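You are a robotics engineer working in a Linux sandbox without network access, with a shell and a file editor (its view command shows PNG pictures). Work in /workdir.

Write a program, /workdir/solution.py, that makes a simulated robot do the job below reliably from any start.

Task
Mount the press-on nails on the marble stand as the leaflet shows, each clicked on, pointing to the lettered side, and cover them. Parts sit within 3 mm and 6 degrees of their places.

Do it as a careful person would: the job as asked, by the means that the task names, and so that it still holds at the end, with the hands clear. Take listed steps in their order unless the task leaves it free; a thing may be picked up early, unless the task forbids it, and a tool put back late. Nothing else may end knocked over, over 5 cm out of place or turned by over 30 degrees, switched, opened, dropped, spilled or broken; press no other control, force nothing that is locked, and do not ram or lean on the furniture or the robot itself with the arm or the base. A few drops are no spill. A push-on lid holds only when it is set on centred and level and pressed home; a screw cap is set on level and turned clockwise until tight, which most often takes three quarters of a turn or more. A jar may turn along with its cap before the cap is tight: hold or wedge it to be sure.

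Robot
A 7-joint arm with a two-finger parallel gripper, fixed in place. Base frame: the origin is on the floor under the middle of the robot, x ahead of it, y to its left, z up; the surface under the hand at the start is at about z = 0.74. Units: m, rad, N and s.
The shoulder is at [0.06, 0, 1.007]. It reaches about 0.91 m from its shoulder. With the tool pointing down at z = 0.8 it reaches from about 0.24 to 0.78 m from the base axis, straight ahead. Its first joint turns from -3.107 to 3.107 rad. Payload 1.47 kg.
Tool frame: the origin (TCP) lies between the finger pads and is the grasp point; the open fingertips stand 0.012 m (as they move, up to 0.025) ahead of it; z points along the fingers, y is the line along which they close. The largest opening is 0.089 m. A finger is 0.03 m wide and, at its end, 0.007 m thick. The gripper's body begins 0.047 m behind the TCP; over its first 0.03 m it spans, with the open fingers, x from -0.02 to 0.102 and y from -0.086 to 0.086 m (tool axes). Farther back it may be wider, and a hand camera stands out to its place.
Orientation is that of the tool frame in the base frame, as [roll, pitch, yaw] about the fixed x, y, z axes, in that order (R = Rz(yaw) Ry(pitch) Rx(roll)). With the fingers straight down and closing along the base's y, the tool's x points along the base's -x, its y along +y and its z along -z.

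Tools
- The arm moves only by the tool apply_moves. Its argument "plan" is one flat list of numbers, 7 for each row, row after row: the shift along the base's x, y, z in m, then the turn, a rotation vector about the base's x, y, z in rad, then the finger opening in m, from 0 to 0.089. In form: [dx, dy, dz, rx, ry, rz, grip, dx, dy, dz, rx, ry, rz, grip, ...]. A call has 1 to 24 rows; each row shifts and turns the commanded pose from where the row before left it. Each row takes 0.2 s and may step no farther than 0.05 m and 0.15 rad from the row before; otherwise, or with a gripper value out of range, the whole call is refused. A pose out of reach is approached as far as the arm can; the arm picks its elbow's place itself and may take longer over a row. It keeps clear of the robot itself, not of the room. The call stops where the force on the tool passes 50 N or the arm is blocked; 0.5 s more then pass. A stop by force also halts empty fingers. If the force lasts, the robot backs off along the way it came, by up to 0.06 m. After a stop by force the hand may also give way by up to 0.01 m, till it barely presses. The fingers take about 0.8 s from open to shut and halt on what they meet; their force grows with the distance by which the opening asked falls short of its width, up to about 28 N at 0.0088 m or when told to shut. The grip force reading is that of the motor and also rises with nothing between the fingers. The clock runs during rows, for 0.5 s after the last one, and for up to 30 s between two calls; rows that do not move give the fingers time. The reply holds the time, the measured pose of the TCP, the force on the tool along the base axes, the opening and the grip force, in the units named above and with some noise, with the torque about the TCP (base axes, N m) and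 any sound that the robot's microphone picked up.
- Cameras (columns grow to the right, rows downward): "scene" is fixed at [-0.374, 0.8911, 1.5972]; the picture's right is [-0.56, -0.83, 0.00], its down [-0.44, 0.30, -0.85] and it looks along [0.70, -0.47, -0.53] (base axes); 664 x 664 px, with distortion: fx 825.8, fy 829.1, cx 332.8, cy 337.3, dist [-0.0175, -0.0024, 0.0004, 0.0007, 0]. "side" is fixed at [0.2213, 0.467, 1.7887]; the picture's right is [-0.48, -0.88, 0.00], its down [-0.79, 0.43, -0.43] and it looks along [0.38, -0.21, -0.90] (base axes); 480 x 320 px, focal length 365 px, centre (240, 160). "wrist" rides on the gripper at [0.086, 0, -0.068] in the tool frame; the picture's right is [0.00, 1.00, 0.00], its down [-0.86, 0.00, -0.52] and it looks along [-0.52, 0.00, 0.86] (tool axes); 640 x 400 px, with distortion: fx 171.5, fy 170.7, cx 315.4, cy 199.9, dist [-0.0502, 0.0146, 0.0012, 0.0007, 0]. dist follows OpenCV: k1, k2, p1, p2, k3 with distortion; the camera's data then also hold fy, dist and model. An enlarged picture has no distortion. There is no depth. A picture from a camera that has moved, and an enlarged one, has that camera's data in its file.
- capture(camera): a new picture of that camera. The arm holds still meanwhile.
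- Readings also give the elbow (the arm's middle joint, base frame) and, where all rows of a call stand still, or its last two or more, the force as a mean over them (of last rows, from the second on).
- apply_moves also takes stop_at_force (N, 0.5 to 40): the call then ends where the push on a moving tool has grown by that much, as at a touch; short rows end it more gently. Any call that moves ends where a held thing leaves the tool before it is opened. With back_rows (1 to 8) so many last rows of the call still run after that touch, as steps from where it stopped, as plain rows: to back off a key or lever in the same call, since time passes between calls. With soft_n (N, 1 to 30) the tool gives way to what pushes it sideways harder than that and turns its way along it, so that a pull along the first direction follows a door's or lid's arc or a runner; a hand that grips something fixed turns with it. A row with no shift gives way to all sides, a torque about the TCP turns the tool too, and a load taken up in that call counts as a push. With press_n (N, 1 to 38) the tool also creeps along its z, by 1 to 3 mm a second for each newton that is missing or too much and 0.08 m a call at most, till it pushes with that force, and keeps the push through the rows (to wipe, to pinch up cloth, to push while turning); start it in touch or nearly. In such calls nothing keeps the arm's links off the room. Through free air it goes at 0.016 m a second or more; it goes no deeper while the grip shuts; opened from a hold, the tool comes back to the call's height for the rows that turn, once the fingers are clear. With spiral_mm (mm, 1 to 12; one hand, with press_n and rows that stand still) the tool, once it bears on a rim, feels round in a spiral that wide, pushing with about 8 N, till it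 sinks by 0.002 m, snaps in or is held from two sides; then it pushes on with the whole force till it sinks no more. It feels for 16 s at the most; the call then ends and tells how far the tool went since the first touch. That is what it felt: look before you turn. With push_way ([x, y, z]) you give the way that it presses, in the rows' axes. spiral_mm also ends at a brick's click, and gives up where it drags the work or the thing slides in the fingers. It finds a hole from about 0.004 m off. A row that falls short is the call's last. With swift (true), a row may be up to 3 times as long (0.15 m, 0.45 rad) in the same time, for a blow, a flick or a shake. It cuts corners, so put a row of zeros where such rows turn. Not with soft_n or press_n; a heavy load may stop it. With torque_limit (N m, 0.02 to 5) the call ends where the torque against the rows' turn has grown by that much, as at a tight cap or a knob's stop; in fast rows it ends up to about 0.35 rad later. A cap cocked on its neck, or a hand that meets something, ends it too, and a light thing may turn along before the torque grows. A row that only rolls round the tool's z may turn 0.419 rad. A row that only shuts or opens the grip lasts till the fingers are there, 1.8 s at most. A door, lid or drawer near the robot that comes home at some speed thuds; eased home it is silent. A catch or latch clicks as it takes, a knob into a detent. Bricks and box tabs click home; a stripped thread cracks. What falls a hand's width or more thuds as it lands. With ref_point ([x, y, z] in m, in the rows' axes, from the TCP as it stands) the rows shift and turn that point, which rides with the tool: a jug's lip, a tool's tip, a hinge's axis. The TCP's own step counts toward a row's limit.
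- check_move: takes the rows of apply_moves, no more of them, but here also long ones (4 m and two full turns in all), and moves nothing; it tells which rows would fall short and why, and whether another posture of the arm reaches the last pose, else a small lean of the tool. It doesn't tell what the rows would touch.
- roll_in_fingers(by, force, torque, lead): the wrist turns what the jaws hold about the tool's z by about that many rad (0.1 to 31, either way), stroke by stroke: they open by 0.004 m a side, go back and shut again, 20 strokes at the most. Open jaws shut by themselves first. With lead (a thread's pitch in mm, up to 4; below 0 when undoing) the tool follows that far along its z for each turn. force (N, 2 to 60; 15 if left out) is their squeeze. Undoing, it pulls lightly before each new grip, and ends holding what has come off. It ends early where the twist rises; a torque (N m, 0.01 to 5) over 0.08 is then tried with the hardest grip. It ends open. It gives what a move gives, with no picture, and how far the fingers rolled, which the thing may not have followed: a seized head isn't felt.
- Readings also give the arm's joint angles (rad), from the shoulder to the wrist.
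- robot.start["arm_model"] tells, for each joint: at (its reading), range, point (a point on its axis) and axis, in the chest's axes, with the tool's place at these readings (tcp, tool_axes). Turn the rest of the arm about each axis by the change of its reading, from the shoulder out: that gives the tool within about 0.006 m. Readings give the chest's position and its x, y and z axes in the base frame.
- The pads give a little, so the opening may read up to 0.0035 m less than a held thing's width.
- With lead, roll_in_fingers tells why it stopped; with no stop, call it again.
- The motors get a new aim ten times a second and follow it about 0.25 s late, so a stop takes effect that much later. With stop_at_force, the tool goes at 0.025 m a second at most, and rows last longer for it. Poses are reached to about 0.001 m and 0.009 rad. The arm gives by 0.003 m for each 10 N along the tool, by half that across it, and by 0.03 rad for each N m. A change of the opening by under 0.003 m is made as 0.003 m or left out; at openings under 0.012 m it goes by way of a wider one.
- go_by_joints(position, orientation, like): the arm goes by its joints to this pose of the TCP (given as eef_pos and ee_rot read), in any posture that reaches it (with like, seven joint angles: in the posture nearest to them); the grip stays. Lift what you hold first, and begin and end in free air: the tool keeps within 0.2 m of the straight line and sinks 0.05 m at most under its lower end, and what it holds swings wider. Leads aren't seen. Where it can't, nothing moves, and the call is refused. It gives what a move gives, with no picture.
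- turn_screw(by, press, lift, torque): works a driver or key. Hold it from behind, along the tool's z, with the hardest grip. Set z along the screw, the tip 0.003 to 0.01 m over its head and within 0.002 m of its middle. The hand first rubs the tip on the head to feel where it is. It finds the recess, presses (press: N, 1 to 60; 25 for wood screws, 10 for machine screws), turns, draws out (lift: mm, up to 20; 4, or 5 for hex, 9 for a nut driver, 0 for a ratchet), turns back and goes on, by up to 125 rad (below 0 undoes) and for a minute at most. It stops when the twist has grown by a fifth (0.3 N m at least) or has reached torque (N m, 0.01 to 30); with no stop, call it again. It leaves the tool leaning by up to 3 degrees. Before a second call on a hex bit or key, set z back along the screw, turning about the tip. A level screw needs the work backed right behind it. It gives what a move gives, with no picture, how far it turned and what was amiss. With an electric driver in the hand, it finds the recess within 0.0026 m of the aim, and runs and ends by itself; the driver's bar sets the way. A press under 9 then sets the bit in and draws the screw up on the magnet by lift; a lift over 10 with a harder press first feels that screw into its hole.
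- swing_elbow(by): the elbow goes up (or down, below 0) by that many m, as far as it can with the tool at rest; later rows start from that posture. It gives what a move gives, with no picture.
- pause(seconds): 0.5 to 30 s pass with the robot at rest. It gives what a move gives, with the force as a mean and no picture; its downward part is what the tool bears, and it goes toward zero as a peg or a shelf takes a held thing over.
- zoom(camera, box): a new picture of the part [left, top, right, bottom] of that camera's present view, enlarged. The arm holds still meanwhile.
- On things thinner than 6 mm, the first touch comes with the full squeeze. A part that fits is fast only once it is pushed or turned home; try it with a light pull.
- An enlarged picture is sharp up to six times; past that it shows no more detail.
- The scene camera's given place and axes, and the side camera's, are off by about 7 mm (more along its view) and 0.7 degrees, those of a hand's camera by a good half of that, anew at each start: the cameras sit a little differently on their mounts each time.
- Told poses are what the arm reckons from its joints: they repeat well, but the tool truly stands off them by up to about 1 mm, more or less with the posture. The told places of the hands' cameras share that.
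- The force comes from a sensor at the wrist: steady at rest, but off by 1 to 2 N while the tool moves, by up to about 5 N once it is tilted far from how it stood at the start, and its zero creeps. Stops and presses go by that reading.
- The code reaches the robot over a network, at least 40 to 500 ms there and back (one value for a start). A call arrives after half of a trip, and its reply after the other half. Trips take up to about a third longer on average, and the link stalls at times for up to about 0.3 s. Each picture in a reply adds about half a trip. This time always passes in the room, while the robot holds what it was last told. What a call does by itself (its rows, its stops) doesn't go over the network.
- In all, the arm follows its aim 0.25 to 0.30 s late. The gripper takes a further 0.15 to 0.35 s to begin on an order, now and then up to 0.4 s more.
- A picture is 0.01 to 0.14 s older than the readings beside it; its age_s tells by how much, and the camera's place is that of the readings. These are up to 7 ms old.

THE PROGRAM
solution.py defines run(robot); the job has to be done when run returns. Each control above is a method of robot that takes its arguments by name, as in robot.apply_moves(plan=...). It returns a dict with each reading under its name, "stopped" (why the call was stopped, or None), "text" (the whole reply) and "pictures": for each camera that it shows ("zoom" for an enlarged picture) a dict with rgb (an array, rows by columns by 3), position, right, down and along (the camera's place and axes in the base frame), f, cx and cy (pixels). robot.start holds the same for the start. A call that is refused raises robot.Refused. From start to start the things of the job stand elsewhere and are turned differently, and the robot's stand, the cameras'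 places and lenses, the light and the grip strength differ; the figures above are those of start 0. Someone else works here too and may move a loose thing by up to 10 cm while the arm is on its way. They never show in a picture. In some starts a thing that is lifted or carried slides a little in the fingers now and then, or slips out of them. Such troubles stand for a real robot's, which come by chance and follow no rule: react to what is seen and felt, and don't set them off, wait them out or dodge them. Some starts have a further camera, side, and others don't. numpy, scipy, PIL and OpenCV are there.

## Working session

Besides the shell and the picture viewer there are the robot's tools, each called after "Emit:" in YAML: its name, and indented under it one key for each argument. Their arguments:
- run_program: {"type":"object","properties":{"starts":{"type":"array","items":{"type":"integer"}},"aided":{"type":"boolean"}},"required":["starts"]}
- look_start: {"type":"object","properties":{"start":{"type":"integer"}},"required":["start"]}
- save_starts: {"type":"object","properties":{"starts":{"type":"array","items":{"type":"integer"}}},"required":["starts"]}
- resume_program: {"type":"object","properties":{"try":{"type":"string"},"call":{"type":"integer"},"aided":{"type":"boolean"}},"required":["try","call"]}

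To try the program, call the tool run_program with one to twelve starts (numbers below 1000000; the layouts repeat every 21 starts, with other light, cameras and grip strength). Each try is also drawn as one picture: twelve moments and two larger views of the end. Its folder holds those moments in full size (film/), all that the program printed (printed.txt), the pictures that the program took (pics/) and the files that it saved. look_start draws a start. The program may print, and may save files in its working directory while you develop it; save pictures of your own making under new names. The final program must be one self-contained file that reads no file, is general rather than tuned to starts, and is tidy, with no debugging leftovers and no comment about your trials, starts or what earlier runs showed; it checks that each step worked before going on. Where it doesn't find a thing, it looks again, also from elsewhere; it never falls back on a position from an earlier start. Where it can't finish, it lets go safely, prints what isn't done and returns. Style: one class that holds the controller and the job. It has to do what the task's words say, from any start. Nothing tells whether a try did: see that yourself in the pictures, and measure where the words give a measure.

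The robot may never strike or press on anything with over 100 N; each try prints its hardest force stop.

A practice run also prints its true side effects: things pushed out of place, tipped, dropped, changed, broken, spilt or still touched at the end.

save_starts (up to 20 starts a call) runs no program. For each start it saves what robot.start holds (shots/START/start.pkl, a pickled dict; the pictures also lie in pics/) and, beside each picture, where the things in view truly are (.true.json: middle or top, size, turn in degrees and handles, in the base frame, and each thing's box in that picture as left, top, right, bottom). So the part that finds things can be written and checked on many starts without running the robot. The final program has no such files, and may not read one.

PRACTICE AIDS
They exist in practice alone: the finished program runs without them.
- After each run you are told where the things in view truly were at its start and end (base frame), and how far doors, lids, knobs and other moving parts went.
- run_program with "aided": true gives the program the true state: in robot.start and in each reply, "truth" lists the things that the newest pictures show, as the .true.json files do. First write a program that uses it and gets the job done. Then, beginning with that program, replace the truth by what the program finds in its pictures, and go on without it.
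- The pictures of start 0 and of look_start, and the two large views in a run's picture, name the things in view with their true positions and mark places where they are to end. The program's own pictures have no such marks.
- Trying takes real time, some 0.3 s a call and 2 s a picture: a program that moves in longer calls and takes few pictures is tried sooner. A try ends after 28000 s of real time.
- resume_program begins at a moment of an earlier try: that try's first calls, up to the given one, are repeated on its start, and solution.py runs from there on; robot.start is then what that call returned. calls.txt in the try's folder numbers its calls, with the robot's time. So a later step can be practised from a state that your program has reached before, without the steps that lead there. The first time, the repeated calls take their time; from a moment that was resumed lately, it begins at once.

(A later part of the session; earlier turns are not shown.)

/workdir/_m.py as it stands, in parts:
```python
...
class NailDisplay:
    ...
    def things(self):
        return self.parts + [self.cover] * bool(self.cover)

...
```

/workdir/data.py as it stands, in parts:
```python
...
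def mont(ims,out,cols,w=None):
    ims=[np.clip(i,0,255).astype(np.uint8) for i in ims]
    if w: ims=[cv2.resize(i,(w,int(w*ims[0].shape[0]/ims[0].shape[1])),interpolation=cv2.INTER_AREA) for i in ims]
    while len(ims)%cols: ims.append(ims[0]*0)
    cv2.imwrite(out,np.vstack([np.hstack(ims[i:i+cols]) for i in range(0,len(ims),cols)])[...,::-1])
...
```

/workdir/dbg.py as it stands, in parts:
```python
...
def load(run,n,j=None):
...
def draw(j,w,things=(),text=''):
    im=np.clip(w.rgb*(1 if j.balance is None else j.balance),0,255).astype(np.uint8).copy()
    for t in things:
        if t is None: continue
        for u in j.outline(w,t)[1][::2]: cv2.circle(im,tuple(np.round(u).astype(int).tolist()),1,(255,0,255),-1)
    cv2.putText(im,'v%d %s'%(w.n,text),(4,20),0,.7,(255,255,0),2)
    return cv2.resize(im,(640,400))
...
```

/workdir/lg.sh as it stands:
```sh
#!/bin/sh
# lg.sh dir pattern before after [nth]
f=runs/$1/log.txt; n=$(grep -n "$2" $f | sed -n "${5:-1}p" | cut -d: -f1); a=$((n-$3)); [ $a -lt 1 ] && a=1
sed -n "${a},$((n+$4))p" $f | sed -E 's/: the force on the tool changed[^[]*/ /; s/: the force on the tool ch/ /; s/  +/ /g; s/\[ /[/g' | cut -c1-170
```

Emit:
run_program:
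  starts: [6,7,12,16,17,18,19]
  aided: true

```text
start 6: the program ran to its end; ended at 1659 s after 1219 calls; force stops 0; side effects: none; picture: runs/018_start6/film.png
truly, at the start (base frame, m): marble nail stand middle [0.598, -0.001, 0.753], turned -91.0 degrees; nail tip holder middle [0.632, 0.393, 0.771], turned -155.0 degrees; nail tip holder middle [0.596, 0.258, 0.771], turned 2.0 degrees; nail tip holder middle [0.588, 0.305, 0.771], turned -92.0 degrees; nail tip holder middle [0.704, 0.227, 0.763], turned -109.0 degrees; nail tip holder middle [0.52, 0.142, 0.75], turned -31.0 degrees; clear dust cover middle [0.688, 0.02, 0.782], turned -88.0 degrees; red press-on nail middle [0.687, -0.316, 0.748], turned 125.0 degrees; pink press-on nail middle [0.478, -0.282, 0.748], turned 16.0 degrees; white press-on nail middle [0.641, -0.396, 0.756], turned -119.0 degrees; purple press-on nail middle [0.588, -0.295, 0.756], turned -90.0 degrees; blue press-on nail middle [0.642, -0.262, 0.755], turned -71.0 degrees; nail tip board middle [0.6, -0.295, 0.747], turned -90.0 degrees
truly, at the end (base frame, m): marble nail stand middle [0.598, -0.001, 0.753], turned -91.0 degrees; nail tip holder middle [0.599, 0.043, 0.783], turned -152.0 degrees; nail tip holder middle [0.597, -0.088, 0.783], turned -58.0 degrees; nail tip holder middle [0.598, -0.045, 0.783], turned 137.0 degrees; nail tip holder middle [0.598, 0.0, 0.783], turned 36.0 degrees; nail tip holder middle [0.6, 0.087, 0.783], turned -10.0 degrees; clear dust cover middle [0.597, 0.0, 0.802], turned 89.0 degrees; red press-on nail middle [0.597, 0.087, 0.807], turned -91.0 degrees; pink press-on nail middle [0.597, 0.043, 0.807], turned -89.0 degrees; white press-on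 nail middle [0.596, 0.0, 0.807], turned -92.0 degrees; purple press-on nail middle [0.596, -0.045, 0.807], turned -90.0 degrees; blue press-on nail middle [0.595, -0.088, 0.807], turned -90.0 degrees; nail display leaflet middle [0.857, -0.012, 0.873], turned -88.0 degrees; nail tip board middle [0.6, -0.295, 0.747], turned -90.0 degrees; tip holder board middle [0.598, 0.305, 0.744], turned -92.0 degrees
Setback: the holder slipped out of the fingers.
Setback: the red nail does not go in.
Setback: the pink nail slipped out of the fingers.
The nails are mounted and covered.
t 1659 calls 1206 pics 143 cpu 77

start 7: the program ran to its end; ended at 1968 s after 1471 calls; force stops 0; side effects: none; picture: runs/018_start7/film.png
truly, at the start (base frame, m): marble nail stand middle [0.538, 0.142, 0.753], turned -96.0 degrees; nail tip holder middle [0.552, 0.556, 0.771], turned 85.0 degrees; nail tip holder middle [0.786, 0.409, 0.763], turned -114.0 degrees; nail tip holder middle [0.527, 0.478, 0.771], turned -82.0 degrees; nail tip holder middle [0.65, 0.363, 0.763], turned 42.0 degrees; nail tip holder middle [0.454, 0.474, 0.749], turned -81.0 degrees; clear dust cover middle [0.648, 0.176, 0.782], turned -93.0 degrees; red press-on nail middle [0.64, -0.221, 0.748], turned 2.0 degrees; pink press-on nail middle [0.58, -0.056, 0.754], turned -134.0 degrees; white press-on nail middle [0.634, -0.328, 0.748], turned -44.0 degrees; purple press-on nail middle [0.538, -0.145, 0.756], turned -90.0 degrees; blue press-on nail middle [0.623, -0.188, 0.746], turned -112.0 degrees; tip holder board middle [0.537, 0.479, 0.744], turned -82.0 degrees
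truly, at the end (base frame, m): marble nail stand middle [0.45, 0.181, 0.753], turned -101.0 degrees; nail tip holder middle [0.45, 0.182, 0.783], turned 157.0 degrees; nail tip holder middle [0.459, 0.224, 0.783], turned 9.0 degrees; nail tip holder middle [0.433, 0.095, 0.783], turned -110.0 degrees; nail tip holder middle [0.441, 0.138, 0.783], turned 44.0 degrees; nail tip holder middle [0.468, 0.268, 0.783], turned 90.0 degrees; clear dust cover middle [0.331, 0.3, 0.782], turned -89.0 degrees; red press-on nail middle [0.335, -0.142, 0.748], turned -179.0 degrees; pink press-on nail middle [0.457, 0.225, 0.807], turned -101.0 degrees; white press-on nail middle [0.397, -0.063, 0.748], turned 178.0 degrees; purple press-on nail middle [0.439, 0.139, 0.807], turned -102.0 degrees; blue press-on nail middle [0.431, 0.096, 0.807], turned -101.0 degrees; nail tip board middle [0.549, -0.145, 0.747], turned -90.0 degrees
truly, parts that move: noodle press thickness dial turns from 0 (shut) to 100 (open) degrees: 0 at the start, 0 to 0 on the way, 0 at the end
Setback: the stand was not felt.
Setback: the red nail slipped out of the fingers.
Setback: the white nail slipped out of the fingers.
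Setback: the pink nail was not gripped well.
Setback: the pink nail does not go in.
Setback: the white nail slipped out of the fingers.
Setback: the red nail does not go in.
Setback: the arm was held up on its way.
Setback: the arm was held up on its way.
Setback: the arm was held up on its way.
Setback: the arm was held up on its way.
Setback: the arm was held up on its way.
Setback: the arm was held up on its way.
Setback: the arm was held up on its way.
Setback: the arm was held up on its way.
Not done: the red nail is not mounted; the white nail is not mounted; the cover is not on.
t 1968 calls 1454 pics 166 cpu 117

start 12: the program ran to its end; ended at 1258 s after 836 calls; force stops 0; side effects: none; picture: runs/018_start12/film.png
truly, at the start (base frame, m): marble nail stand middle [0.545, 0.068, 0.753], turned -85.0 degrees; nail tip holder middle [0.529, 0.426, 0.771], turned 59.0 degrees; nail tip holder middle [0.723, 0.306, 0.763], turned 126.0 degrees; nail tip holder middle [0.54, 0.355, 0.771], turned -90.0 degrees; nail tip holder middle [0.65, 0.33, 0.763], turned -31.0 degrees; nail tip holder middle [0.665, 0.504, 0.763], turned -44.0 degrees; clear dust cover middle [0.64, 0.055, 0.782], turned -90.0 degrees; red press-on nail middle [0.702, -0.326, 0.748], turned -59.0 degrees; pink press-on nail middle [0.633, -0.184, 0.748], turned 98.0 degrees; white press-on nail middle [0.661, -0.403, 0.748], turned -178.0 degrees; purple press-on nail middle [0.538, -0.245, 0.756], turned -90.0 degrees; blue press-on nail middle [0.559, -0.149, 0.754], turned -81.0 degrees; nail tip board middle [0.55, -0.245, 0.747], turned -90.0 degrees
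truly, at the end (base frame, m): marble nail stand middle [0.545, 0.068, 0.753], turned -85.0 degrees; nail tip holder middle [0.549, 0.025, 0.783], turned 5.0 degrees; nail tip holder middle [0.541, 0.112, 0.783], turned -14.0 degrees; nail tip holder middle [0.553, -0.02, 0.783], turned -69.0 degrees; nail tip holder middle [0.544, 0.068, 0.783], turned -71.0 degrees; nail tip holder middle [0.538, 0.156, 0.783], turned 16.0 degrees; clear dust cover middle [0.64, 0.055, 0.782], turned -90.0 degrees; red press-on nail middle [0.535, 0.156, 0.807], turned -85.0 degrees; pink press-on nail middle [0.539, 0.112, 0.807], turned -86.0 degrees; white press-on nail middle [0.642, -0.422, 0.747], turned 127.0 degrees; purple press-on nail middle [0.546, 0.024, 0.807], turned -86.0 degrees; blue press-on nail middle [0.551, -0.02, 0.807], turned -84.0 degrees; nail tip board middle [0.55, -0.245, 0.747], turned -90.0 degrees; purple towel middle [0.891, -0.39, 0.763], its own corners [[0.895, -0.309, 0.743], [0.78, -0.407, 0.749], [0.991, -0.449, 0.743], [0.859, -0.316, 0.788]], 27% lying open
Setback: the white nail slipped out of the fingers.
f.look_again(thing)
  File "solution.py", line 1312, in look_again
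    now = max(self.recognise(thing.kind, middle(thing), [view], [], thing.axes),
              ~~~~~~~~~~~~~~^^^^^^^^^^^^^^^^^^^^^^^^^^^^^^^^^^^^^^^^^^^^^^^^^^^
  File "solution.py", line 1686, in recognise
    self.quiet += 1; r = super().recognise(kind, near, views, known, attitude); self.quiet -= 1
                         ~~~~~~~~~~~~~~~~~^^^^^^^^^^^^^^^^^^^^^^^^^^^^^^^^^^^^
  File "solution.py", line 846, in recognise
    guess.place, guess.score = guess.place + grid[found.argmax()] - near, found.max()
                                                  ~~~~~~~~~~~~^^
ValueError: attempt to get argmax of an empty sequence

t 1258 calls 827 pics 105 cpu 65

start 16: the program ran to its end; ended at 1149 s after 958 calls; force stops 0; side effects: none; picture: runs/018_start16/film.png
truly, at the start (base frame, m): marble nail stand middle [0.544, 0.009, 0.753], turned -89.0 degrees; nail tip holder middle [0.485, 0.174, 0.763], turned -84.0 degrees; nail tip holder middle [0.711, 0.286, 0.763], turned 73.0 degrees; nail tip holder middle [0.563, 0.309, 0.771], turned -91.0 degrees; nail tip holder middle [0.374, 0.35, 0.763], turned -20.0 degrees; nail tip holder middle [0.676, 0.236, 0.763], turned -85.0 degrees; clear dust cover middle [0.654, 0.007, 0.782], turned -95.0 degrees; red press-on nail middle [0.66, -0.3, 0.748], turned -105.0 degrees; pink press-on nail middle [0.45, 0.048, 0.748], turned 117.0 degrees; white press-on nail middle [0.752, -0.288, 0.748], turned 159.0 degrees; purple press-on nail middle [0.538, -0.295, 0.756], turned -90.0 degrees; blue press-on nail middle [0.384, -0.06, 0.746], turned 158.0 degrees; tip holder board middle [0.573, 0.309, 0.744], turned -91.0 degrees
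truly, at the end (base frame, m): marble nail stand middle [0.544, 0.009, 0.753], turned -89.0 degrees; nail tip holder middle [0.545, -0.079, 0.783], turned -157.0 degrees; nail tip holder middle [0.541, 0.097, 0.783], turned 31.0 degrees; nail tip holder middle [0.543, 0.009, 0.783], turned -133.0 degrees; nail tip holder middle [0.544, -0.035, 0.783], turned -77.0 degrees; nail tip holder middle [0.543, 0.053, 0.783], turned -114.0 degrees; clear dust cover middle [0.545, 0.008, 0.802], turned -89.0 degrees; red press-on nail middle [0.539, 0.097, 0.807], turned -89.0 degrees; pink press-on nail middle [0.541, 0.053, 0.807], turned -88.0 degrees; white press-on nail middle [0.541, 0.009, 0.807], turned -88.0 degrees; purple press-on nail middle [0.542, -0.035, 0.807], turned -90.0 degrees; blue press-on nail middle [0.543, -0.079, 0.807], turned -89.0 degrees; nail display leaflet middle [0.84, -0.028, 0.873], turned -96.0 degrees; tip holder board middle [0.573, 0.309, 0.744], turned -91.0 degrees; nail tip board middle [0.55, -0.295, 0.747], turned -90.0 degrees
truly, parts that move: noodle press thickness dial turns from 0 (shut) to 100 (open) degrees: 0 at the start, 0 to 0 on the way, 0 at the end
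The nails are mounted and covered.
t 1149 calls 956 pics 122 cpu 57

start 17: the program ran to its end; ended at 1167 s after 979 calls; force stops 0; side effects: none; picture: runs/018_start17/film.png
truly, at the start (base frame, m): marble nail stand middle [0.551, 0.149, 0.753], turned -92.0 degrees; nail tip holder middle [0.472, 0.345, 0.763], turned -106.0 degrees; nail tip holder middle [0.732, 0.455, 0.763], turned 103.0 degrees; nail tip holder middle [0.54, 0.455, 0.771], turned -90.0 degrees; nail tip holder middle [0.409, 0.483, 0.763], turned -165.0 degrees; nail tip holder middle [0.636, 0.381, 0.749], turned -77.0 degrees; clear dust cover middle [0.652, 0.155, 0.782], turned -91.0 degrees; red press-on nail middle [0.644, -0.206, 0.748], turned 169.0 degrees; pink press-on nail middle [0.454, 0.143, 0.748], turned -31.0 degrees; white press-on nail middle [0.645, -0.291, 0.748], turned 102.0 degrees; purple press-on nail middle [0.538, -0.145, 0.756], turned -90.0 degrees; blue press-on nail middle [0.611, -0.109, 0.75], turned 5.0 degrees; tip holder board middle [0.55, 0.455, 0.744], turned -90.0 degrees; nail display leaflet middle [0.832, 0.118, 0.873], turned -84.0 degrees
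truly, at the end (base frame, m): marble nail stand middle [0.551, 0.149, 0.753], turned -92.0 degrees; nail tip holder middle [0.548, 0.061, 0.783], turned -61.0 degrees; nail tip holder middle [0.554, 0.193, 0.783], turned 147.0 degrees; nail tip holder middle [0.551, 0.149, 0.783], turned -94.0 degrees; nail tip holder middle [0.549, 0.105, 0.783], turned -151.0 degrees; nail tip holder middle [0.555, 0.238, 0.783], turned 9.0 degrees; clear dust cover middle [0.551, 0.15, 0.802], turned -93.0 degrees; red press-on nail middle [0.553, 0.238, 0.807], turned -92.0 degrees; pink press-on nail middle [0.551, 0.193, 0.807], turned -93.0 degrees; white press-on nail middle [0.548, 0.149, 0.807], turned -89.0 degrees; purple press-on nail middle [0.546, 0.105, 0.807], turned -92.0 degrees; blue press-on nail middle [0.546, 0.061, 0.807], turned -93.0 degrees; nail display leaflet middle [0.832, 0.118, 0.873], turned -84.0 degrees; nail tip board middle [0.55, -0.145, 0.747], turned -90.0 degrees; tip holder board middle [0.55, 0.455, 0.744], turned -90.0 degrees
truly, parts that move: noodle press thickness dial turns from 0 (shut) to 100 (open) degrees: 0 at the start, 0 to 0 on the way, 0 at the end
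Setback: the pink nail slipped out of the fingers.
The nails are mounted and covered.
t 1167 calls 976 pics 124 cpu 67

start 18: the program ran to its end; ended at 1482 s after 885 calls; force stops 0; side effects: none; picture: runs/018_start18/film.png
truly, at the start (base frame, m): marble nail stand middle [0.531, 0.158, 0.753], turned -96.0 degrees; nail tip holder middle [0.686, 0.348, 0.763], turned 65.0 degrees; nail tip holder middle [0.774, 0.434, 0.763], turned 150.0 degrees; nail tip holder middle [0.535, 0.455, 0.771], turned -88.0 degrees; nail tip holder middle [0.433, 0.477, 0.763], turned -10.0 degrees; nail tip holder middle [0.574, 0.374, 0.771], turned -13.0 degrees; clear dust cover middle [0.657, 0.162, 0.782], turned -99.0 degrees; red press-on nail middle [0.653, -0.01, 0.748], turned -161.0 degrees; pink press-on nail middle [0.372, 0.047, 0.748], turned -173.0 degrees; white press-on nail middle [0.716, -0.231, 0.748], turned -84.0 degrees; purple press-on nail middle [0.538, -0.145, 0.756], turned -90.0 degrees; blue press-on nail middle [0.427, 0.143, 0.746], turned -12.0 degrees
truly, at the end (base frame, m): marble nail stand middle [0.531, 0.158, 0.753], turned -96.0 degrees; nail tip holder middle [0.535, 0.201, 0.783], turned 74.0 degrees; nail tip holder middle [0.54, 0.246, 0.783], turned 139.0 degrees; nail tip holder middle [0.531, 0.158, 0.783], turned -125.0 degrees; nail tip holder middle [0.523, 0.071, 0.783], turned -17.0 degrees; nail tip holder middle [0.527, 0.115, 0.783], turned -4.0 degrees; clear dust cover middle [0.531, 0.158, 0.802], turned 85.0 degrees; red press-on nail middle [0.537, 0.246, 0.807], turned -96.0 degrees; pink press-on nail middle [0.533, 0.202, 0.807], turned -95.0 degrees; white press-on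 nail middle [0.529, 0.158, 0.807], turned -96.0 degrees; purple press-on nail middle [0.524, 0.115, 0.807], turned -96.0 degrees; blue press-on nail middle [0.521, 0.071, 0.807], turned -98.0 degrees; nail display leaflet middle [0.826, 0.151, 0.873], turned -93.0 degrees; tip holder board middle [0.545, 0.455, 0.744], turned -88.0 degrees; nail tip board middle [0.55, -0.145, 0.747], turned -90.0 degrees
truly, parts that move: noodle press thickness dial turns from 0 (shut) to 100 (open) degrees: 0 at the start, 0 to 0 on the way, 0 at the end
The nails are mounted and covered.
t 1482 calls 882 pics 115 cpu 57

start 19: the program ran to its end; ended at 1928 s after 1504 calls; force stops 0; side effects: none; picture: runs/018_start19/film.png
truly, at the start (base frame, m): marble nail stand middle [0.53, -0.047, 0.753], turned -87.0 degrees; nail tip holder middle [0.687, 0.265, 0.763], turned -22.0 degrees; nail tip holder middle [0.648, 0.186, 0.763], turned -117.0 degrees; nail tip holder middle [0.54, 0.255, 0.771], turned -90.0 degrees; nail tip holder middle [0.591, 0.366, 0.771], turned -96.0 degrees; nail tip holder middle [0.361, 0.181, 0.763], turned -12.0 degrees; clear dust cover middle [0.651, -0.054, 0.782], turned -84.0 degrees; red press-on nail middle [0.774, -0.328, 0.748], turned 104.0 degrees; pink press-on nail middle [0.594, -0.329, 0.754], turned 79.0 degrees; white press-on nail middle [0.687, -0.29, 0.748], turned 179.0 degrees; purple press-on nail middle [0.538, -0.345, 0.756], turned -90.0 degrees; blue press-on nail middle [0.429, -0.094, 0.746], turned 84.0 degrees; nail tip board middle [0.55, -0.345, 0.747], turned -90.0 degrees
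truly, at the end (base frame, m): marble nail stand middle [0.53, -0.047, 0.753], turned -87.0 degrees; nail tip holder middle [0.532, -0.091, 0.783], turned -122.0 degrees; nail tip holder middle [0.53, -0.048, 0.783], turned -175.0 degrees; nail tip holder middle [0.526, 0.041, 0.783], turned -60.0 degrees; nail tip holder middle [0.528, -0.004, 0.783], turned -142.0 degrees; nail tip holder middle [0.535, -0.135, 0.783], turned -78.0 degrees; clear dust cover middle [0.651, -0.054, 0.782], turned -84.0 degrees; red press-on nail middle [0.774, -0.328, 0.748], turned 104.0 degrees; pink press-on nail middle [0.594, -0.328, 0.754], turned 79.0 degrees; white press-on nail middle [0.687, -0.29, 0.748], turned 179.0 degrees; purple press-on nail middle [0.482, -0.089, 0.746], turned -134.0 degrees; blue press-on nail middle [0.429, -0.094, 0.746], turned 84.0 degrees; nail tip board middle [0.55, -0.344, 0.747], turned -90.0 degrees; nail display leaflet middle [0.836, -0.018, 0.873], turned -81.0 degrees; tip holder board middle [0.55, 0.255, 0.744], turned -90.0 degrees
truly, parts that move: noodle press thickness dial turns from 0 (shut) to 100 (open) degrees: 0 at the start, 0 to 0 on the way, 0 at the end
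Setback: the holder slipped out of the fingers.
Setback: the holder slipped out of the fingers.
Setback: the purple nail does not sit at its place.
Setback: not found: purple.
Setback: not found: purple.
Setback: not found: purple.
Setback: not found: purple.
Setback: not found: purple.
Setback: not found: purple.
Setback: not found: purple.
Setback: not found: purple.
Setback: not found: purple.
Not done: the red nail is not mounted; the pink nail is not mounted; the white nail is not mounted; the purple nail is not mounted; the blue nail is not mounted; the cover is not on.
t 1928 calls 1485 pics 280 cpu 211
```

```bash
cd /workdir; ./lg.sh 018_start7 "SETBACK the stand was not felt" 14 14; echo ....; ./lg.sh 018_start7 "SETBACK the arm was held up" 14 6; echo ....; grep -n "make_room\|shift <\|nudge" runs/018*/log.txt | cut -c1-170
```

```text
 0.0 #0 search
 0.0 #0 survey
 39.3 #34 fit board [v1 v2 v3 ..] s0.58 d [1.56 -1.63 0. ] [0. 0. 1.61]
 39.3 #34 fit board [v1 v2 v3 ..] s0.35 d [-0.3 -0.85 0. ] [0. 0. -1.74]
 39.3 #34 fit leaflet [v1 v2 v3 ..] s0.57 d [-1.48 -1.48 0. ] [0. 0. -0.31]
 39.3 #34 fit marble [v1 v2 v3 ..] s0.33 d [2.53 0.3 0. ] [0. 0. -0.91]
 39.3 #34 fit stand [v1 v2 v3 ..] s0.97 d [-2.27 4.37 0. ] [0. 0. 0.95] mount [4.29 0.2 -8.81 0.26 -0.16 0.14]
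 39.3 #34 calibrate
 57.3 #44 reach 7s [536.2 121. 805.3] err [0.1 -0.3 -0.4] 
 65.4 #47 feel_down 26.0 False [0.5 -0.2 -26.6] [0. -0.1 0.2]
 65.4 #47 SETBACK the stand was not felt
 65.4 #47 SETBACK the stand was not felt
 65.4 #47 SETBACK the stand was not felt
 65.4 #47 let_go
 65.4 #47 search
 65.4 #47 survey
 117.2 #87 fit board [v9 v10 v11 ..] s0.85 d [1.19 2.38 0. ] [0. 0. -1.6]
 117.2 #87 fit board [v9 v10 v11 ..] s0.81 d [2.18 -0.57 0. ] [0. 0. -2.07]
 117.2 #87 fit leaflet [v9 v10 v11 ..] s0.77 d [1.07 -0.7 0. ] [0. 0. -0.2]
 117.2 #87 fit marble [v9 v10 v11 ..] s0.59 d [0.72 -1.65 0. ] [0. 0. -0.67]
 117.2 #87 fit stand [v9 v10 v11 ..] s0.90 d [-0.69 2.07 0. ] [0. 0. -0.23] mount [6.27 0.31 -9.32 0.39 -0.12 -0.03]
 117.2 #87 calibrate
 136.4 #99 reach 9s [443.5 160.5 804.7] err [-0.5 0.4 -0.6] 
 139.9 #100 ! None stopped in row 14: the force on the to [443.3 160.9 793. ] [0.4 0.4 0.2] w0.0
 142.3 #102 ! None stopped in row 3: the force on the too [443.4 160.9 793. ] [0.2 0.2 0.2] w0.0
....
1913.8 #1409 ! None stopped in row 5: the force on the too [462.3 267.4 837.3] [0.7 0.2 1.2] w15.1
1915.0 #1410 feel_down 20.0 True [0.4 -0.4 -1.6] [0.9 0.1 0.6]
1915.0 #1410 hold [0.9 0.73 29.85] w15.1 <red [463.6 267.7 807.6] rpy[-0.2 -0.1 167.6] s0.55>
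1917.1 #1412 SETBACK the red nail does not go in
1917.1 #1412 SETBACK the red nail does not go in
1917.1 #1412 let_go
1918.4 #1413 set_aside 0
1926.1 #1418 reach 2s [329.3 -141. 781.8] err [0.2 0.13 -0.74] [-0.11 -0.03 0.07]
1929.0 #1419 ! None stopped in row 11: the force on the to [330. -140.6 772.6] [0.4 0.2 0.8] w15.1
1931.4 #1421 ! None stopped in row 3: the force on the too [330.1 -140.7 772.6] [0.5 0. 0.4] w15.1
1932.6 #1422 feel_down 25.0 True [0.6 0.2 -8.5] [0.4 0.1 0.4]
1932.6 #1422 release 0.01
1936.6 #1425 search
1942.8 #1429 REFUSED go_by_joints it found no way there; nothing [-0.12 -0.8 -0.98 3.05 -2.52 0.13 0.93] [-0.78 -1.92 -0.74 3.06 -0.91 0.96 -0.02] [0.33 -0.15 0.88] [0.13
1944.3 #1430 SETBACK the arm was held up on its way
1944.3 #1430 let_go
1944.3 #1430 search
1944.3 #1430 check_seats
1947.1 #1433 REFUSED go_by_joints it found no way there; nothing [-0.43 -0.87 -0.86 3.07 -2.43 -0.01 0.88] [0.28 -1.92 -0.01 3.06 -0.84 1.17 -0.25] [0.31 -0.17 0.91] [0.2
1948.2 #1434 SETBACK the arm was held up on its way
1948.2 #1434 SETBACK the arm was held up on its way
....
runs/018_start12/log.txt:164: 457.3 #300   shift <holder [721.6 305.1 740. ] rpy[ 0.   0.  -8.2] s0.88> grasp(w19.7 o31.7 tcp[719.7 305.7 769.4] lean-6 put-6 c0.5)
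runs/018_start12/log.txt:216: 574.5 #376   shift <holder [664.3 503.8 740. ] rpy[  0.    0.  -16.2] s0.91> grasp(w17.7 o29.7 tcp[659.9 500.8 792.2] lean-18 put-18 c0.9)
runs/018_start12/log.txt:349: 850.8 #558   shift <white [ 659.8 -406.3  740. ] rpy[ 0.   0.  91.5] s0.87> grasp(w32.0 o44.0 tcp[ 656.7 -403.8  772. ] lean-10 put-10 c0.5)
runs/018_start12/log.txt:371: 901.5 #591   shift <blue [ 553.2 -142.6  755.4] rpy[95.4 -2.6 24.7] s0.77> grasp(w26.0 o38.0 tcp[ 566.2 -165.8  774.6] lean-58 put26 c2.5)
runs/018_start12/log.txt:435:1044.1 #688   shift <pink [ 633.7 -178.6  754.1] rpy[-137.9   -1.7 -172.6] s0.84> grasp(w30.0 o42.0 tcp[ 633.6 -198.8  765.8] lean-2 put-50 c
runs/018_start12/log.txt:460:1109.6 #732   shift <pink [425.  -53.9 746.2] rpy[-87.1  -0.1 147.1] s0.86> grasp(w30.0 o42.0 tcp[408.4 -75.2 765.9] lean-62 put22 c1.7)
runs/018_start12/log.txt:523:1242.8 #818   shift <white [ 640.3 -429.7  729.6] rpy[ 7.9  2.5 18.4] s0.60> grasp(w32.0 o44.0 tcp[ 643.8 -429.9  766.1] lean2 put10 c1.6)
runs/018_start16/log.txt:360: 648.7 #534   shift <white [ 750.4 -289.8  740.5] rpy[ 0.   0.  68.3] s0.81> grasp(w32.0 o44.0 tcp[ 735.3 -281.   767.7] lean-54 put-54 c3.1)
runs/018_start16/log.txt:432: 787.8 #649   shift <blue [379.2 -53.4 748.1] rpy[ -96.3   -1.9 -126.8] s0.80> grasp(w26.0 o38.0 tcp[400.3 -71.8 766.1] lean-62 put26 c2.4)
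runs/018_start16/log.txt:508: 909.3 #752   shift <pink [450.8  54.8 754.7] rpy[-139.2   -1.  -154.3] s0.83> grasp(w12.5 o24.5 tcp[452.9  50.3 774.1] lean-34 put2 c7.1)
runs/018_start16/log.txt:530: 958.0 #793   shift <pink [378.6 101.8 747.6] rpy[-91.8  -2.5 -90.1] s0.76> grasp(w30.0 o42.0 tcp[399.   99.3 770.2] lean-34 put38 c4.1)
runs/018_start17/log.txt:194: 379.0 #314   shift <holder [732.5 455.8 740.2] rpy[ 0.   0.  -0.3] s0.90> grasp(w17.7 o29.7 tcp[725.1 454.6 791.5] lean26 put26 c1.0)
runs/018_start17/log.txt:244: 476.9 #392   shift <holder [613.7 380.9 750.7] rpy[92.6 -0.7 91.8] s0.90> grasp(w19.7 o31.7 tcp[624.9 381.3 769.3] lean-2 put2 c5.5)
runs/018_start17/log.txt:266: 520.4 #429   shift <holder [367.3 367.6 750.5] rpy[ 92.4  12.4 119.8] s0.84> grasp(w17.7 o29.7 tcp[404.  388.2 769.8] lean38 put-54 c1.8)
runs/018_start17/log.txt:451: 811.5 #679   shift <pink [458.7 137.6 754.2] rpy[-137.2   -1.6   57.9] s0.89> grasp(w30.0 o42.0 tcp[443.  150.6 766.1] lean-2 put-50 c6.8)
runs/018_start17/log.txt:476: 865.6 #725   shift <pink [423.1 133.2 746.4] rpy[-87.3  -0.9  28.4] s0.90> grasp(w30.0 o42.0 tcp[412.4 158.  766.1] lean-62 put22 c1.8)
runs/018_start17/log.txt:542: 982.8 #822   make_room <blue [ 612.4 -115.9  746.2] rpy[  0.7 -72.3 -86.7] s0.79>
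runs/018_start17/log.txt:543: 982.8 #822    nudge <blue [ 612.4 -115.9  746.2] rpy[  0.7 -72.3 -86.7] s0.79>
runs/018_start17/log.txt:553:1010.4 #840   shift <blue [ 627.9 -114.6  747.1] rpy[-93.1  -1.7 -12.3] s0.87> grasp(w26.0 o38.0 tcp[633.9 -96.9 768.5] lean10 put-62 c3.5)
runs/018_start18/log.txt:191: 530.9 #310   shift <holder [772.5 434.3 740.1] rpy[0.  0.  2.1] s0.81> grasp(w17.7 o29.7 tcp[764.1 432.5 790.9] lean30 put30 c1.0)
runs/018_start18/log.txt:400:1001.4 #595   shift <pink [366.   48.1 754.1] rpy[-137.1   -2.2  -84.1] s0.84> grasp(w12.5 o24.5 tcp[375.8  49.  772.7] lean-46 put2 c6.6)
runs/018_start18/log.txt:422:1069.7 #636   shift <pink [388.   27.8 747. ] rpy[ -90.6   -2.3 -148.2] s0.73> grasp(w30.0 o42.0 tcp[401.    2.3 766.7] lean-62 put26 c2.1)
runs/018_start18/log.txt:486:1228.5 #732   shift <blue [432.6 137.4 746.8] rpy[-92.    1.1  62.2] s0.81> grasp(w26.0 o38.0 tcp[408.1 152.6 766.1] lean-62 put26 c2.1)
runs/018_start19/log.txt:214: 457.4 #364   shift <holder [512.9  98.5 750. ] rpy[93.3 30.5 90.9] s0.90> grasp(w47.2 o59.2 tcp[535.6 100.8 769.1] lean-18 put-34 c7.4)
runs/018_start19/log.txt:238: 521.0 #413   shift <holder [362.6  99.3 749.8] rpy[ 93.1  36.1 100.8] s0.67> grasp(w17.7 o29.7 tcp[404.2 105.9 769. ] lean38 put-54 c2.0)
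runs/018_start19/log.txt:286: 621.0 #491   shift <holder [433.2  23.6 749.6] rpy[91.7  7.  30.3] s0.70> grasp(w19.7 o31.7 tcp[437.4  16.2 768.3] lean6 put6 c5.6)
runs/018_start19/log.txt:309: 669.1 #531   shift <holder [391.8  88.2 749.9] rpy[ 93.6 -43.2  -3.2] s0.80> grasp(w17.7 o29.7 tcp[391.2  42.3 766. ] lean-62 put30 c2.0)
runs/018_start6/log.txt:217: 527.5 #379   shift <holder [535.9 160.4 750.2] rpy[ 92.2   6.9 -36.4] s0.79> grasp(w17.7 o29.7 tcp[509.9 125.7 767.8] lean-54 put38 c1.7)
runs/018_start6/log.txt:456: 997.9 #725   shift <pink [ 485.2 -283.8  754. ] rpy[-137.8   -1.7  105.3] s0.87> grasp(w12.5 o24.5 tcp[ 475.7 -286.3  772.5] lean-46 put2 c6.
runs/018_start6/log.txt:478:1054.9 #765   shift <pink [ 449.2 -172.5  746.6] rpy[ -90.4   -1.9 -149.5] s0.84> grasp(w30.0 o42.0 tcp[ 461.7 -198.3  766.4] lean-62 put26 c2
runs/018_start6/log.txt:563:1216.8 #883   shift <blue [ 635.2 -265.7  754.1] rpy[ 99.3 -34.1  93.2] s0.76> grasp(w16.8 o28.8 tcp[ 644.8 -274.6  774.5] lean2 put38 c6.7)
runs/018_start6/log.txt:588:1283.7 #932   shift <blue [ 425.9 -213.4  746.7] rpy[ 92.3  -0.6 -32.3] s0.78> grasp(w26.0 o38.0 tcp[ 412.4 -238.7  766. ] lean-62 put26 c2.2)
runs/018_start6/log.txt:651:1409.0 #1022   shift <pink [398.6 -88.7 746.2] rpy[86.5 12.5 58.9] s0.91> grasp(w16.8 o28.8 tcp[411.  -84.  767.2] lean2 put14 c6.2)
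runs/018_start6/log.txt:676:1463.4 #1063   shift <pink [442.9 -17.2 746.3] rpy[88.8 -1.6 60.1] s0.87> grasp(w30.0 o42.0 tcp[461.5 -25.1 768.2] lean14 put-62 c2.7)
runs/018_start7/log.txt:149: 415.6 #306   shift <holder [549.6 554.5 749.6] rpy[ 0.   0.  -6.1] s0.69> grasp(w19.7 o31.7 tcp[549.4 552.5 779. ] lean-6 put-6 c0.5)
runs/018_start7/log.txt:200: 515.6 #376   shift <holder [783.3 407.2 741.6] rpy[ 0.   0.  -1.6] s0.66> grasp(w17.7 o29.7 tcp[775.7 403.2 792.4] lean-30 put-30 c1.1)
runs/018_start7/log.txt:250: 625.2 #453   shift <holder [475.3 476.9 748.4] rpy[ 94.3 -20.1 -81.8] s0.67> grasp(w19.7 o31.7 tcp[465.7 475.2 768.7] lean-2 put-6 c5.7)
runs/018_start7/log.txt:274: 683.1 #497   shift <holder [416.3 419.1 751.9] rpy[ 92.1   8.6 -91. ] s0.76> grasp(w17.7 o29.7 tcp[373.  420.1 769.5] lean-54 put38 c1.7)
runs/018_start7/log.txt:413: 983.2 #716   shift <pink [569.7 -56.5 756.2] rpy[88.  -4.3 94.7] s0.69> grasp(w30.0 o42.0 tcp[587.7 -52.6 777.3] lean10 put-62 c2.6)
runs/018_start7/log.txt:433:1017.8 #740   shift <blue [ 628.1 -193.9  747.8] rpy[-88.9  12.5  66.4] s0.60> grasp(w16.8 o28.8 tcp[ 624.1 -182.6  768.8] lean2 put-10 c6.0)
runs/018_start7/log.txt:458:1073.1 #780   shift <blue [396.5 -60.  748.5] rpy[-92.9  -1.1  88.8] s0.69> grasp(w26.0 o38.0 tcp[378.  -57.5 769.9] lean10 put-62 c3.4)
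runs/018_start7/log.txt:525:1201.0 #877   shift <pink [580.  -73.8 755.9] rpy[ 88.1  -1.8 179.4] s0.81> grasp(w30.0 o42.0 tcp[577.8 -50.3 778.1] lean-50 put26 c2.6)
runs/018_start7/log.txt:678:1486.8 #1098   make_room <red [614.8  50.1 757.8] rpy[-165.    -1.9  120.5] s0.68>
runs/018_start7/log.txt:683:1486.8 #1098    shift <cover [646.8 175.6 741.6] rpy[  0.    0.  -93.7] s0.76> grasp(w16.0 o28.0 tcp[646.8 175.6 835.7] lean-0 putNone c0.0)
runs/018_start7/log.txt:706:1550.3 #1143   shift <white [ 566.2 -123.7  756. ] rpy[-85.3  10.7  24.6] s0.75> grasp(w16.8 o28.8 tcp[ 569.6 -113.2  778.4] lean-10 put-22 c6
runs/018_start7/log.txt:732:1609.4 #1187   shift <red [614.8  50.1 757.8] rpy[-165.    -1.9  120.5] s0.68> grasp(w12.5 o24.5 tcp[604.3  44.1 775. ] lean-54 put10 c7.5)
runs/018_start7/log.txt:754:1664.5 #1225   shift <red [343.8 -13.1 747.7] rpy[-80.2  -0.7 119.5] s0.70> grasp(w33.0 o45.0 tcp[319.5 -23.8 768.7] lean-54 put26 c1.5)
runs/018_start7/log.txt:783:1728.0 #1269   shift <white [405.3 -97.7 745.1] rpy[ -96.5   -5.8 -100.8] s0.59> grasp(w28.6 o40.6 tcp[ 410.5 -105.7  767.9] lean-2 put-10 c7.
```

```bash
cd /workdir; tail -22 runs/018_start12/log.txt | sed -E 's/ +/ /g' | cut -c1-170; echo ....; ./lg.sh 018_start19 "SETBACK the purple nail does not sit" 48 25
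```

```text
1212.9 #797 -> <pink [540.1 111. 798. ] rpy[ 0. 0. -175.] s0.00> cpu 0.2
1220.7 #803 reach 8s [539. 111.3 836.3] err [ 0.33 0.13 -0.15] [-0.14 0.13 -0.14]
1223.3 #804 ! None stopped in row 9: the force on the too [539.9 111.8 833.4] [ 0.2 -0.3 1.1] w12.9
1227.7 #806 ! None stopped in row 11: the force on the to [540. 111.8 827.8] [-0.2 -0.5 2. ] w12.9
1230.9 #808 ! None stopped in row 6: the force on the too [539.4 112. 827.6] [ 0.5 -0.7 1.6] w12.9
1232.2 #809 feel_down 20.0 True [-0.6 0.2 -8.8] [ 0.9 -0.2 2.4]
1232.2 #809 press
1234.8 #811 bear [-0.4 -0.4 -0.1] [1.1 0.1 4.4 0.09 0.09 0. ]
1236.1 #812 bear [ 0.4 0.5 -0.4] [-0.1 -0.7 9.8 0.05 0.05 -0.01]
1237.3 #813 ! snap [538.1 111.2 826. ] [ 0.8 0.5 11.9] w12.9
1237.3 #813 bear [-0.6 -0.4 -1.4] [ 0.8 0.5 11.9 0.08 0.09 0. ]
1238.6 #814 bear [ 0.1 0.2 -1. ] [-0.5 -1. 3.3 0.02 0.16 0. ]
1238.6 #814 -> True cpu 0.0
1238.6 #814 release 0.004
1242.8 #817 confirm <pink [539.7 111.6 798.5] rpy[ -0.1 -0.4 -175.1] s0.88 seat-1>
1242.8 #818 recognise [v104] <pink [540.5 111.7 798. ] rpy[ -0.1 -0.4 -175.8] s0.83> d [0.4 0.69 0. ] dyaw -0.7
1242.8 #818 refit v104 <pink [540.5 111.7 798. ] rpy[ -0.1 -0.4 -175.9] s0.85> d [0.38 0.69 0. ] [ 0. -0. -0.8]
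1242.8 #818 mount <white [ 640.3 -429.7 729.6] rpy[ 7.9 2.5 18.4] s0.60>
1242.8 #818 plan <white [ 640.3 -429.7 729.6] rpy[ 7.9 2.5 18.4] s0.60>
1242.8 #818 -> grasp(w32.0 o44.0 tcp[ 643.8 -429.9 766.1] lean2 put10 c1.6) cpu 0.4
1242.8 #818 shift <white [ 640.3 -429.7 729.6] rpy[ 7.9 2.5 18.4] s0.60> grasp(w32.0 o44.0 tcp[ 643.8 -429.9 766.1] lean2 put10 c1.6)
1242.8 #818 pick <white [ 640.3 -429.7 729.6] rpy[ 7.9 2.5 18.4] s0.60> grasp(w32.0 o44.0 tcp[ 643.8 -429.9 766.1] lean2 put10 c1.6)
....
 777.4 #615 feel_down 19.0 True [0.6 -0.1 -10.5] [0.6 -0.1 0.3]
 777.4 #615 release 0.004
 781.4 #618 confirm <holder [526. 41.1 759. ] rpy[-0.4 0.2 -87.5] s0.72 seat-2>
 781.4 #619 recognise [v88] <holder [525.5 41.4 759.4] rpy[-0.4 0.2 -83.4] s0.65> d [-0.56 0.65 0. ] dyaw 4.1
 781.4 #619 refit v88 <holder [525.5 41.4 759.4] rpy[-0.4 0.2 -85.7] s0.66> d [-0.57 0.63 0. ] [0. -0. 1.8]
 781.4 #619 mount <purple [541. -344.4 747.4] rpy[0. 0. -180.] s0.87>
 781.4 #619 plan <purple [541. -344.4 747.4] rpy[0. 0. -180.] s0.87>
 781.4 #619 -> grasp(w12.8 o24.8 tcp[541. -344.4 775.4] lean-0 putNone c0.0) cpu 0.0
 781.4 #619 pick <purple [541. -344.4 747.4] rpy[0. 0. -180.] s0.87> grasp(w12.8 o24.8 tcp[541. -344.4 775.4] lean-0 putNone c0.0)
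 791.2 #627 recognise [v89] <purple [541.4 -344.4 747.2] rpy[0. 0. 179.8] s0.70> d [0.47 0.05 0. ] dyaw -0.2
 791.2 #627 refit v89 <purple [541.4 -344.4 747.2] rpy[0. 0. 179.8] s0.72> d [0.48 0.06 0. ] [0. 0. -0.2]
 793.5 #629 reach 2s [541.4 -344.4 799.1] err [0.06 0.17 0.2 ] [-0.02 0. 0.16]
 796.0 #631 reach 2s [541.4 -344.4 780.2] err [0.36 -0.03 -0.01] [-0.02 0. 0.16]
 798.8 #633 feel_down 5.0 False [-0.2 -0.1 -5.7] [0.7 -0.3 0.1]
 800.7 #635 reach 2s [541.4 -344.4 775.2] err [0.26 -0.03 0.39] [-0.03 0. -0.31]
 802.2 #636 hold [-0.54 0.02 28.35] w12.8 <purple [541.4 -343.7 747.2] rpy[0. 0. 179.8] s0.87>
 803.4 #637 insert 1
 811.8 #644 fit stand [v90] s0.85 d [-0.07 0.28 -0.3 ] [0. 0. 0.02]
 811.8 #645 refit v91 <purple [534.8 -89.5 834.5] rpy[0.1 1.2 -174.8] s0.68> d [2.6 1.26 0.01] [-0.1 -1. 2.7]
 811.8 #645 hold [-3.19 1.18 28.35] w12.8 <purple [534.8 -89.5 834.5] rpy[0.1 1.2 -174.8] s0.87>
 814.9 #647 reach 3s [529.1 -92.1 839.8] err [0.03 -0.31 0.34] [0.06 0.02 0.22]
 814.9 #647 line_up 1
 814.9 #648 refit v92 <purple [531.7 -90.9 811.7] rpy[-0.1 -0.1 -176.1] s0.68> d [-0.03 0.32 0. ] [0. 0.1 1.1]
 814.9 #648 hold [-3.15 1.5 28.35] w12.8 <purple [531.7 -90.9 811.7] rpy[-0.1 -0.1 -176.1] s0.87>
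 814.9 #648 refit v92 <holder [531.3 -91.4 759.4] rpy[0. 0. -87.4] s0.82> d [-0.43 -0.49 0. ] [0. 0. 0.]
 814.9 #648 -> <purple [531.3 -91.4 797.4] rpy[0. 0. -177.4] s0.00> cpu 0.2
 817.2 #650 reach 2s [528.6 -92.8 836.3] err [-0.11 -0.26 -0.45] [0.19 0.03 0.14]
 820.3 #651 ! None stopped in row 13: the force on the to [529.1 -92.8 829.1] [0.9 -0.3 0.3] w12.8
 823.2 #653 ! None stopped in row 6: the force on the too [528.8 -92.4 829.2] [1. -0.6 1.1] w12.8
 824.3 #654 feel_down 20.0 True [0.4 0.7 -6.6] [1.1 -0.7 0.8]
 824.3 #654 press
 826.5 #656 bear [-0.2 0. -0.1] [1.6 -0.7 3.9 0.01 0.15 0. ]
 827.5 #657 bear [-0.2 0.1 -0.2] [1.8 -1. 7.8 0.03 0.12 -0.01]
 828.6 #658 bear [0. -0.5 -0.3] [1. -0.5 11.4 -0.01 0.11 0. ]
 829.6 #659 bear [0.3 -0.1 -0.3] [0.5 -0.2 15.1 0.05 0.08 0. ]
 830.7 #660 bear [-0.5 0. -0.4] [1.6 -0.6 18.3 0.06 0.05 0.01]
 831.7 #661 bear [0.3 -0.3 -0.4] [0.4 -0.9 20.3 0.02 0.06 -0.01]
 832.7 #662 bear [0. -0.2 -0.5] [1.1 -0.3 25.8 0.09 0.06 0. ]
 833.8 #663 bear [-0.1 -0.3 -0.5] [1.3 -0.9 28.8 -0.01 0.04 0. ]
 834.8 #664 bear [-0.1 0.1 -0.5] [0.9 -0.6 32.5 0.07 0.04 0. ]
 835.9 #665 bear [0.1 0.3 -0.4] [1.1 -0.8 22.2 0.02 0.1 0. ]
 836.9 #666 bear [-0.1 -0.1 -0.3] [1. -0.7 12.8 0.01 0.11 0. ]
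 838.0 #667 bear [0.1 0.3 -0.2] [0.8 -0.2 2.8 0.05 0.12 0. ]
 838.0 #667 -> False cpu 0.0
 838.0 #667 release 0.004
 841.5 #670 confirm <purple [531.7 -90.6 800.6] rpy[-0.1 -0.1 -177.7] s0.87 seat1>
 841.5 #671 recognise [v93] <purple [521.5 -103.9 797.4] rpy[-0.1 -0.1 -173.1] s0.12> d [-9.87 -12.52 0. ] dyaw 4.6
 841.5 #671 refit v93 <purple [532.3 -93.5 797.4] rpy[-0.1 -0.1 -176.4] s0.26> d [0.95 -2.1 0. ] [0. -0. 1.3]
 841.5 #671 SETBACK the purple nail does not sit at its place
 841.5 #671 SETBACK the purple nail does not sit at its place
 841.5 #671 let_go
 841.5 #671 search
 841.5 #671 check_seats
 846.4 #676 seats best 0.325
 851.0 #681 inspect [purple] [487.4 -89.7 751.4]
 856.8 #687 recognise [v96 v97] <purple [497.8 -92.2 760.3] rpy[141.9 11.4 177.6] s0.21> d [11.36 -4.29 7.76] 
 865.1 #693 recognise [v98 v99] <purple [501.8 -96.9 762.8] rpy[158.7 -7.2 -142.6] s0.28> d [14.85 5.19 -2.67] 
 874.0 #699 recognise [v100 v101] <purple [502.3 -94. 750.5] rpy[-84. 12.4 98.5] s0.41> d [5.34 -2.7 2.59] 
 874.0 #699 search
 874.0 #699 survey
 900.6 #721 REFUSED go_by_joints it found no way there; nothing [-0.96 -0.64 1.31 1.86 0.68 1.39 2.45] [-0.77 -0.73 1.12 2.04 0.61 1.54 2.43] [0.43 0.32 1.05] [0.37 0.26 
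 913.0 #732 fit board [v102 v103 v104 ..] s0.87 d [1.85 0.22 0. ] [0. 0. 1.92]
 913.0 #732 fit board [v102 v103 v104 ..] s0.78 d [-0.25 -1.07 0. ] [0. 0. 2.03]
 913.0 #732 fit leaflet [v102 v103 v104 ..] s0.82 d [-1.8 3.92 0. ] [0. 0. 0.02]
 913.0 #732 inspect [purple] [487.2 -85.4 751.4]
 923.0 #739 recognise [v109 v110] <purple [497.4 -90.9 761.7] rpy[155.7 10.1 169.6] s0.20> d [11.07 -4.81 8.66] 
 931.6 #745 recognise [v111 v112] <purple [504.3 -99.6 758.3] rpy[126.6 6.2 -133.5] s0.26> d [15.02 6.3 -3.29] 
 940.5 #751 recognise [v113 v114] <purple [502. -93.5 748.9] rpy[-83.4 11.3 98.4] s0.39> d [5.3 -2.46 2.34] 
 940.5 #751 inspect [purple] [485.3 -101.6 751.4]
 951.5 #758 recognise [v115 v116] <purple [494.9 -89.4 769.5] rpy[140.5 0.8 -179.9] s0.21> d [16.66 8.69 -4.99] 
 960.2 #764 recognise [v117 v118] <purple [500.2 -108.8 762.6] rpy[128.2 11.5 -162.1] s0.23> d [17.11 -0.23 -3.99] 
 968.5 #770 recognise [v119 v120] <purple [502.1 -91.7 749.5] rpy[83. -7.8 -86.8] s0.36> d [4.76 2.02 2.86] 
 968.5 #770 inspect [purple] [547.7 -76.1 749.4]
 974.0 #773 inspect [purple] [546.2 45.8 749.4]
```

```bash
cd /workdir; python3 - <<'E'
from dbg import *
ims=[]
for run,n in (('018_start19',91),('018_start19',92),('018_start19',93),('018_start19',96),('018_start19',98),('018_start19',100)):
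    j,v=load(run,n); ims.append(draw(j,v,[j.held] if n==92 else [],run[4:]))
    from u7 import things
    print([ (t['centre'],t['yaw'],t.get('tilt')) for t in things(v) if 'purple p' in t['name']])
mont(ims,'m.png',3,600)
E
```

```text
[([0.528, -0.09, 0.848], -88.0, 2)]
[([0.526, -0.091, 0.825], -90.0, 1)]
[([0.482, -0.089, 0.746], -134.0, 89)]
[([0.482, -0.089, 0.746], -134.0, 89)]
[([0.482, -0.089, 0.746], -134.0, 89)]
[([0.482, -0.089, 0.746], -134.0, 89)]
```

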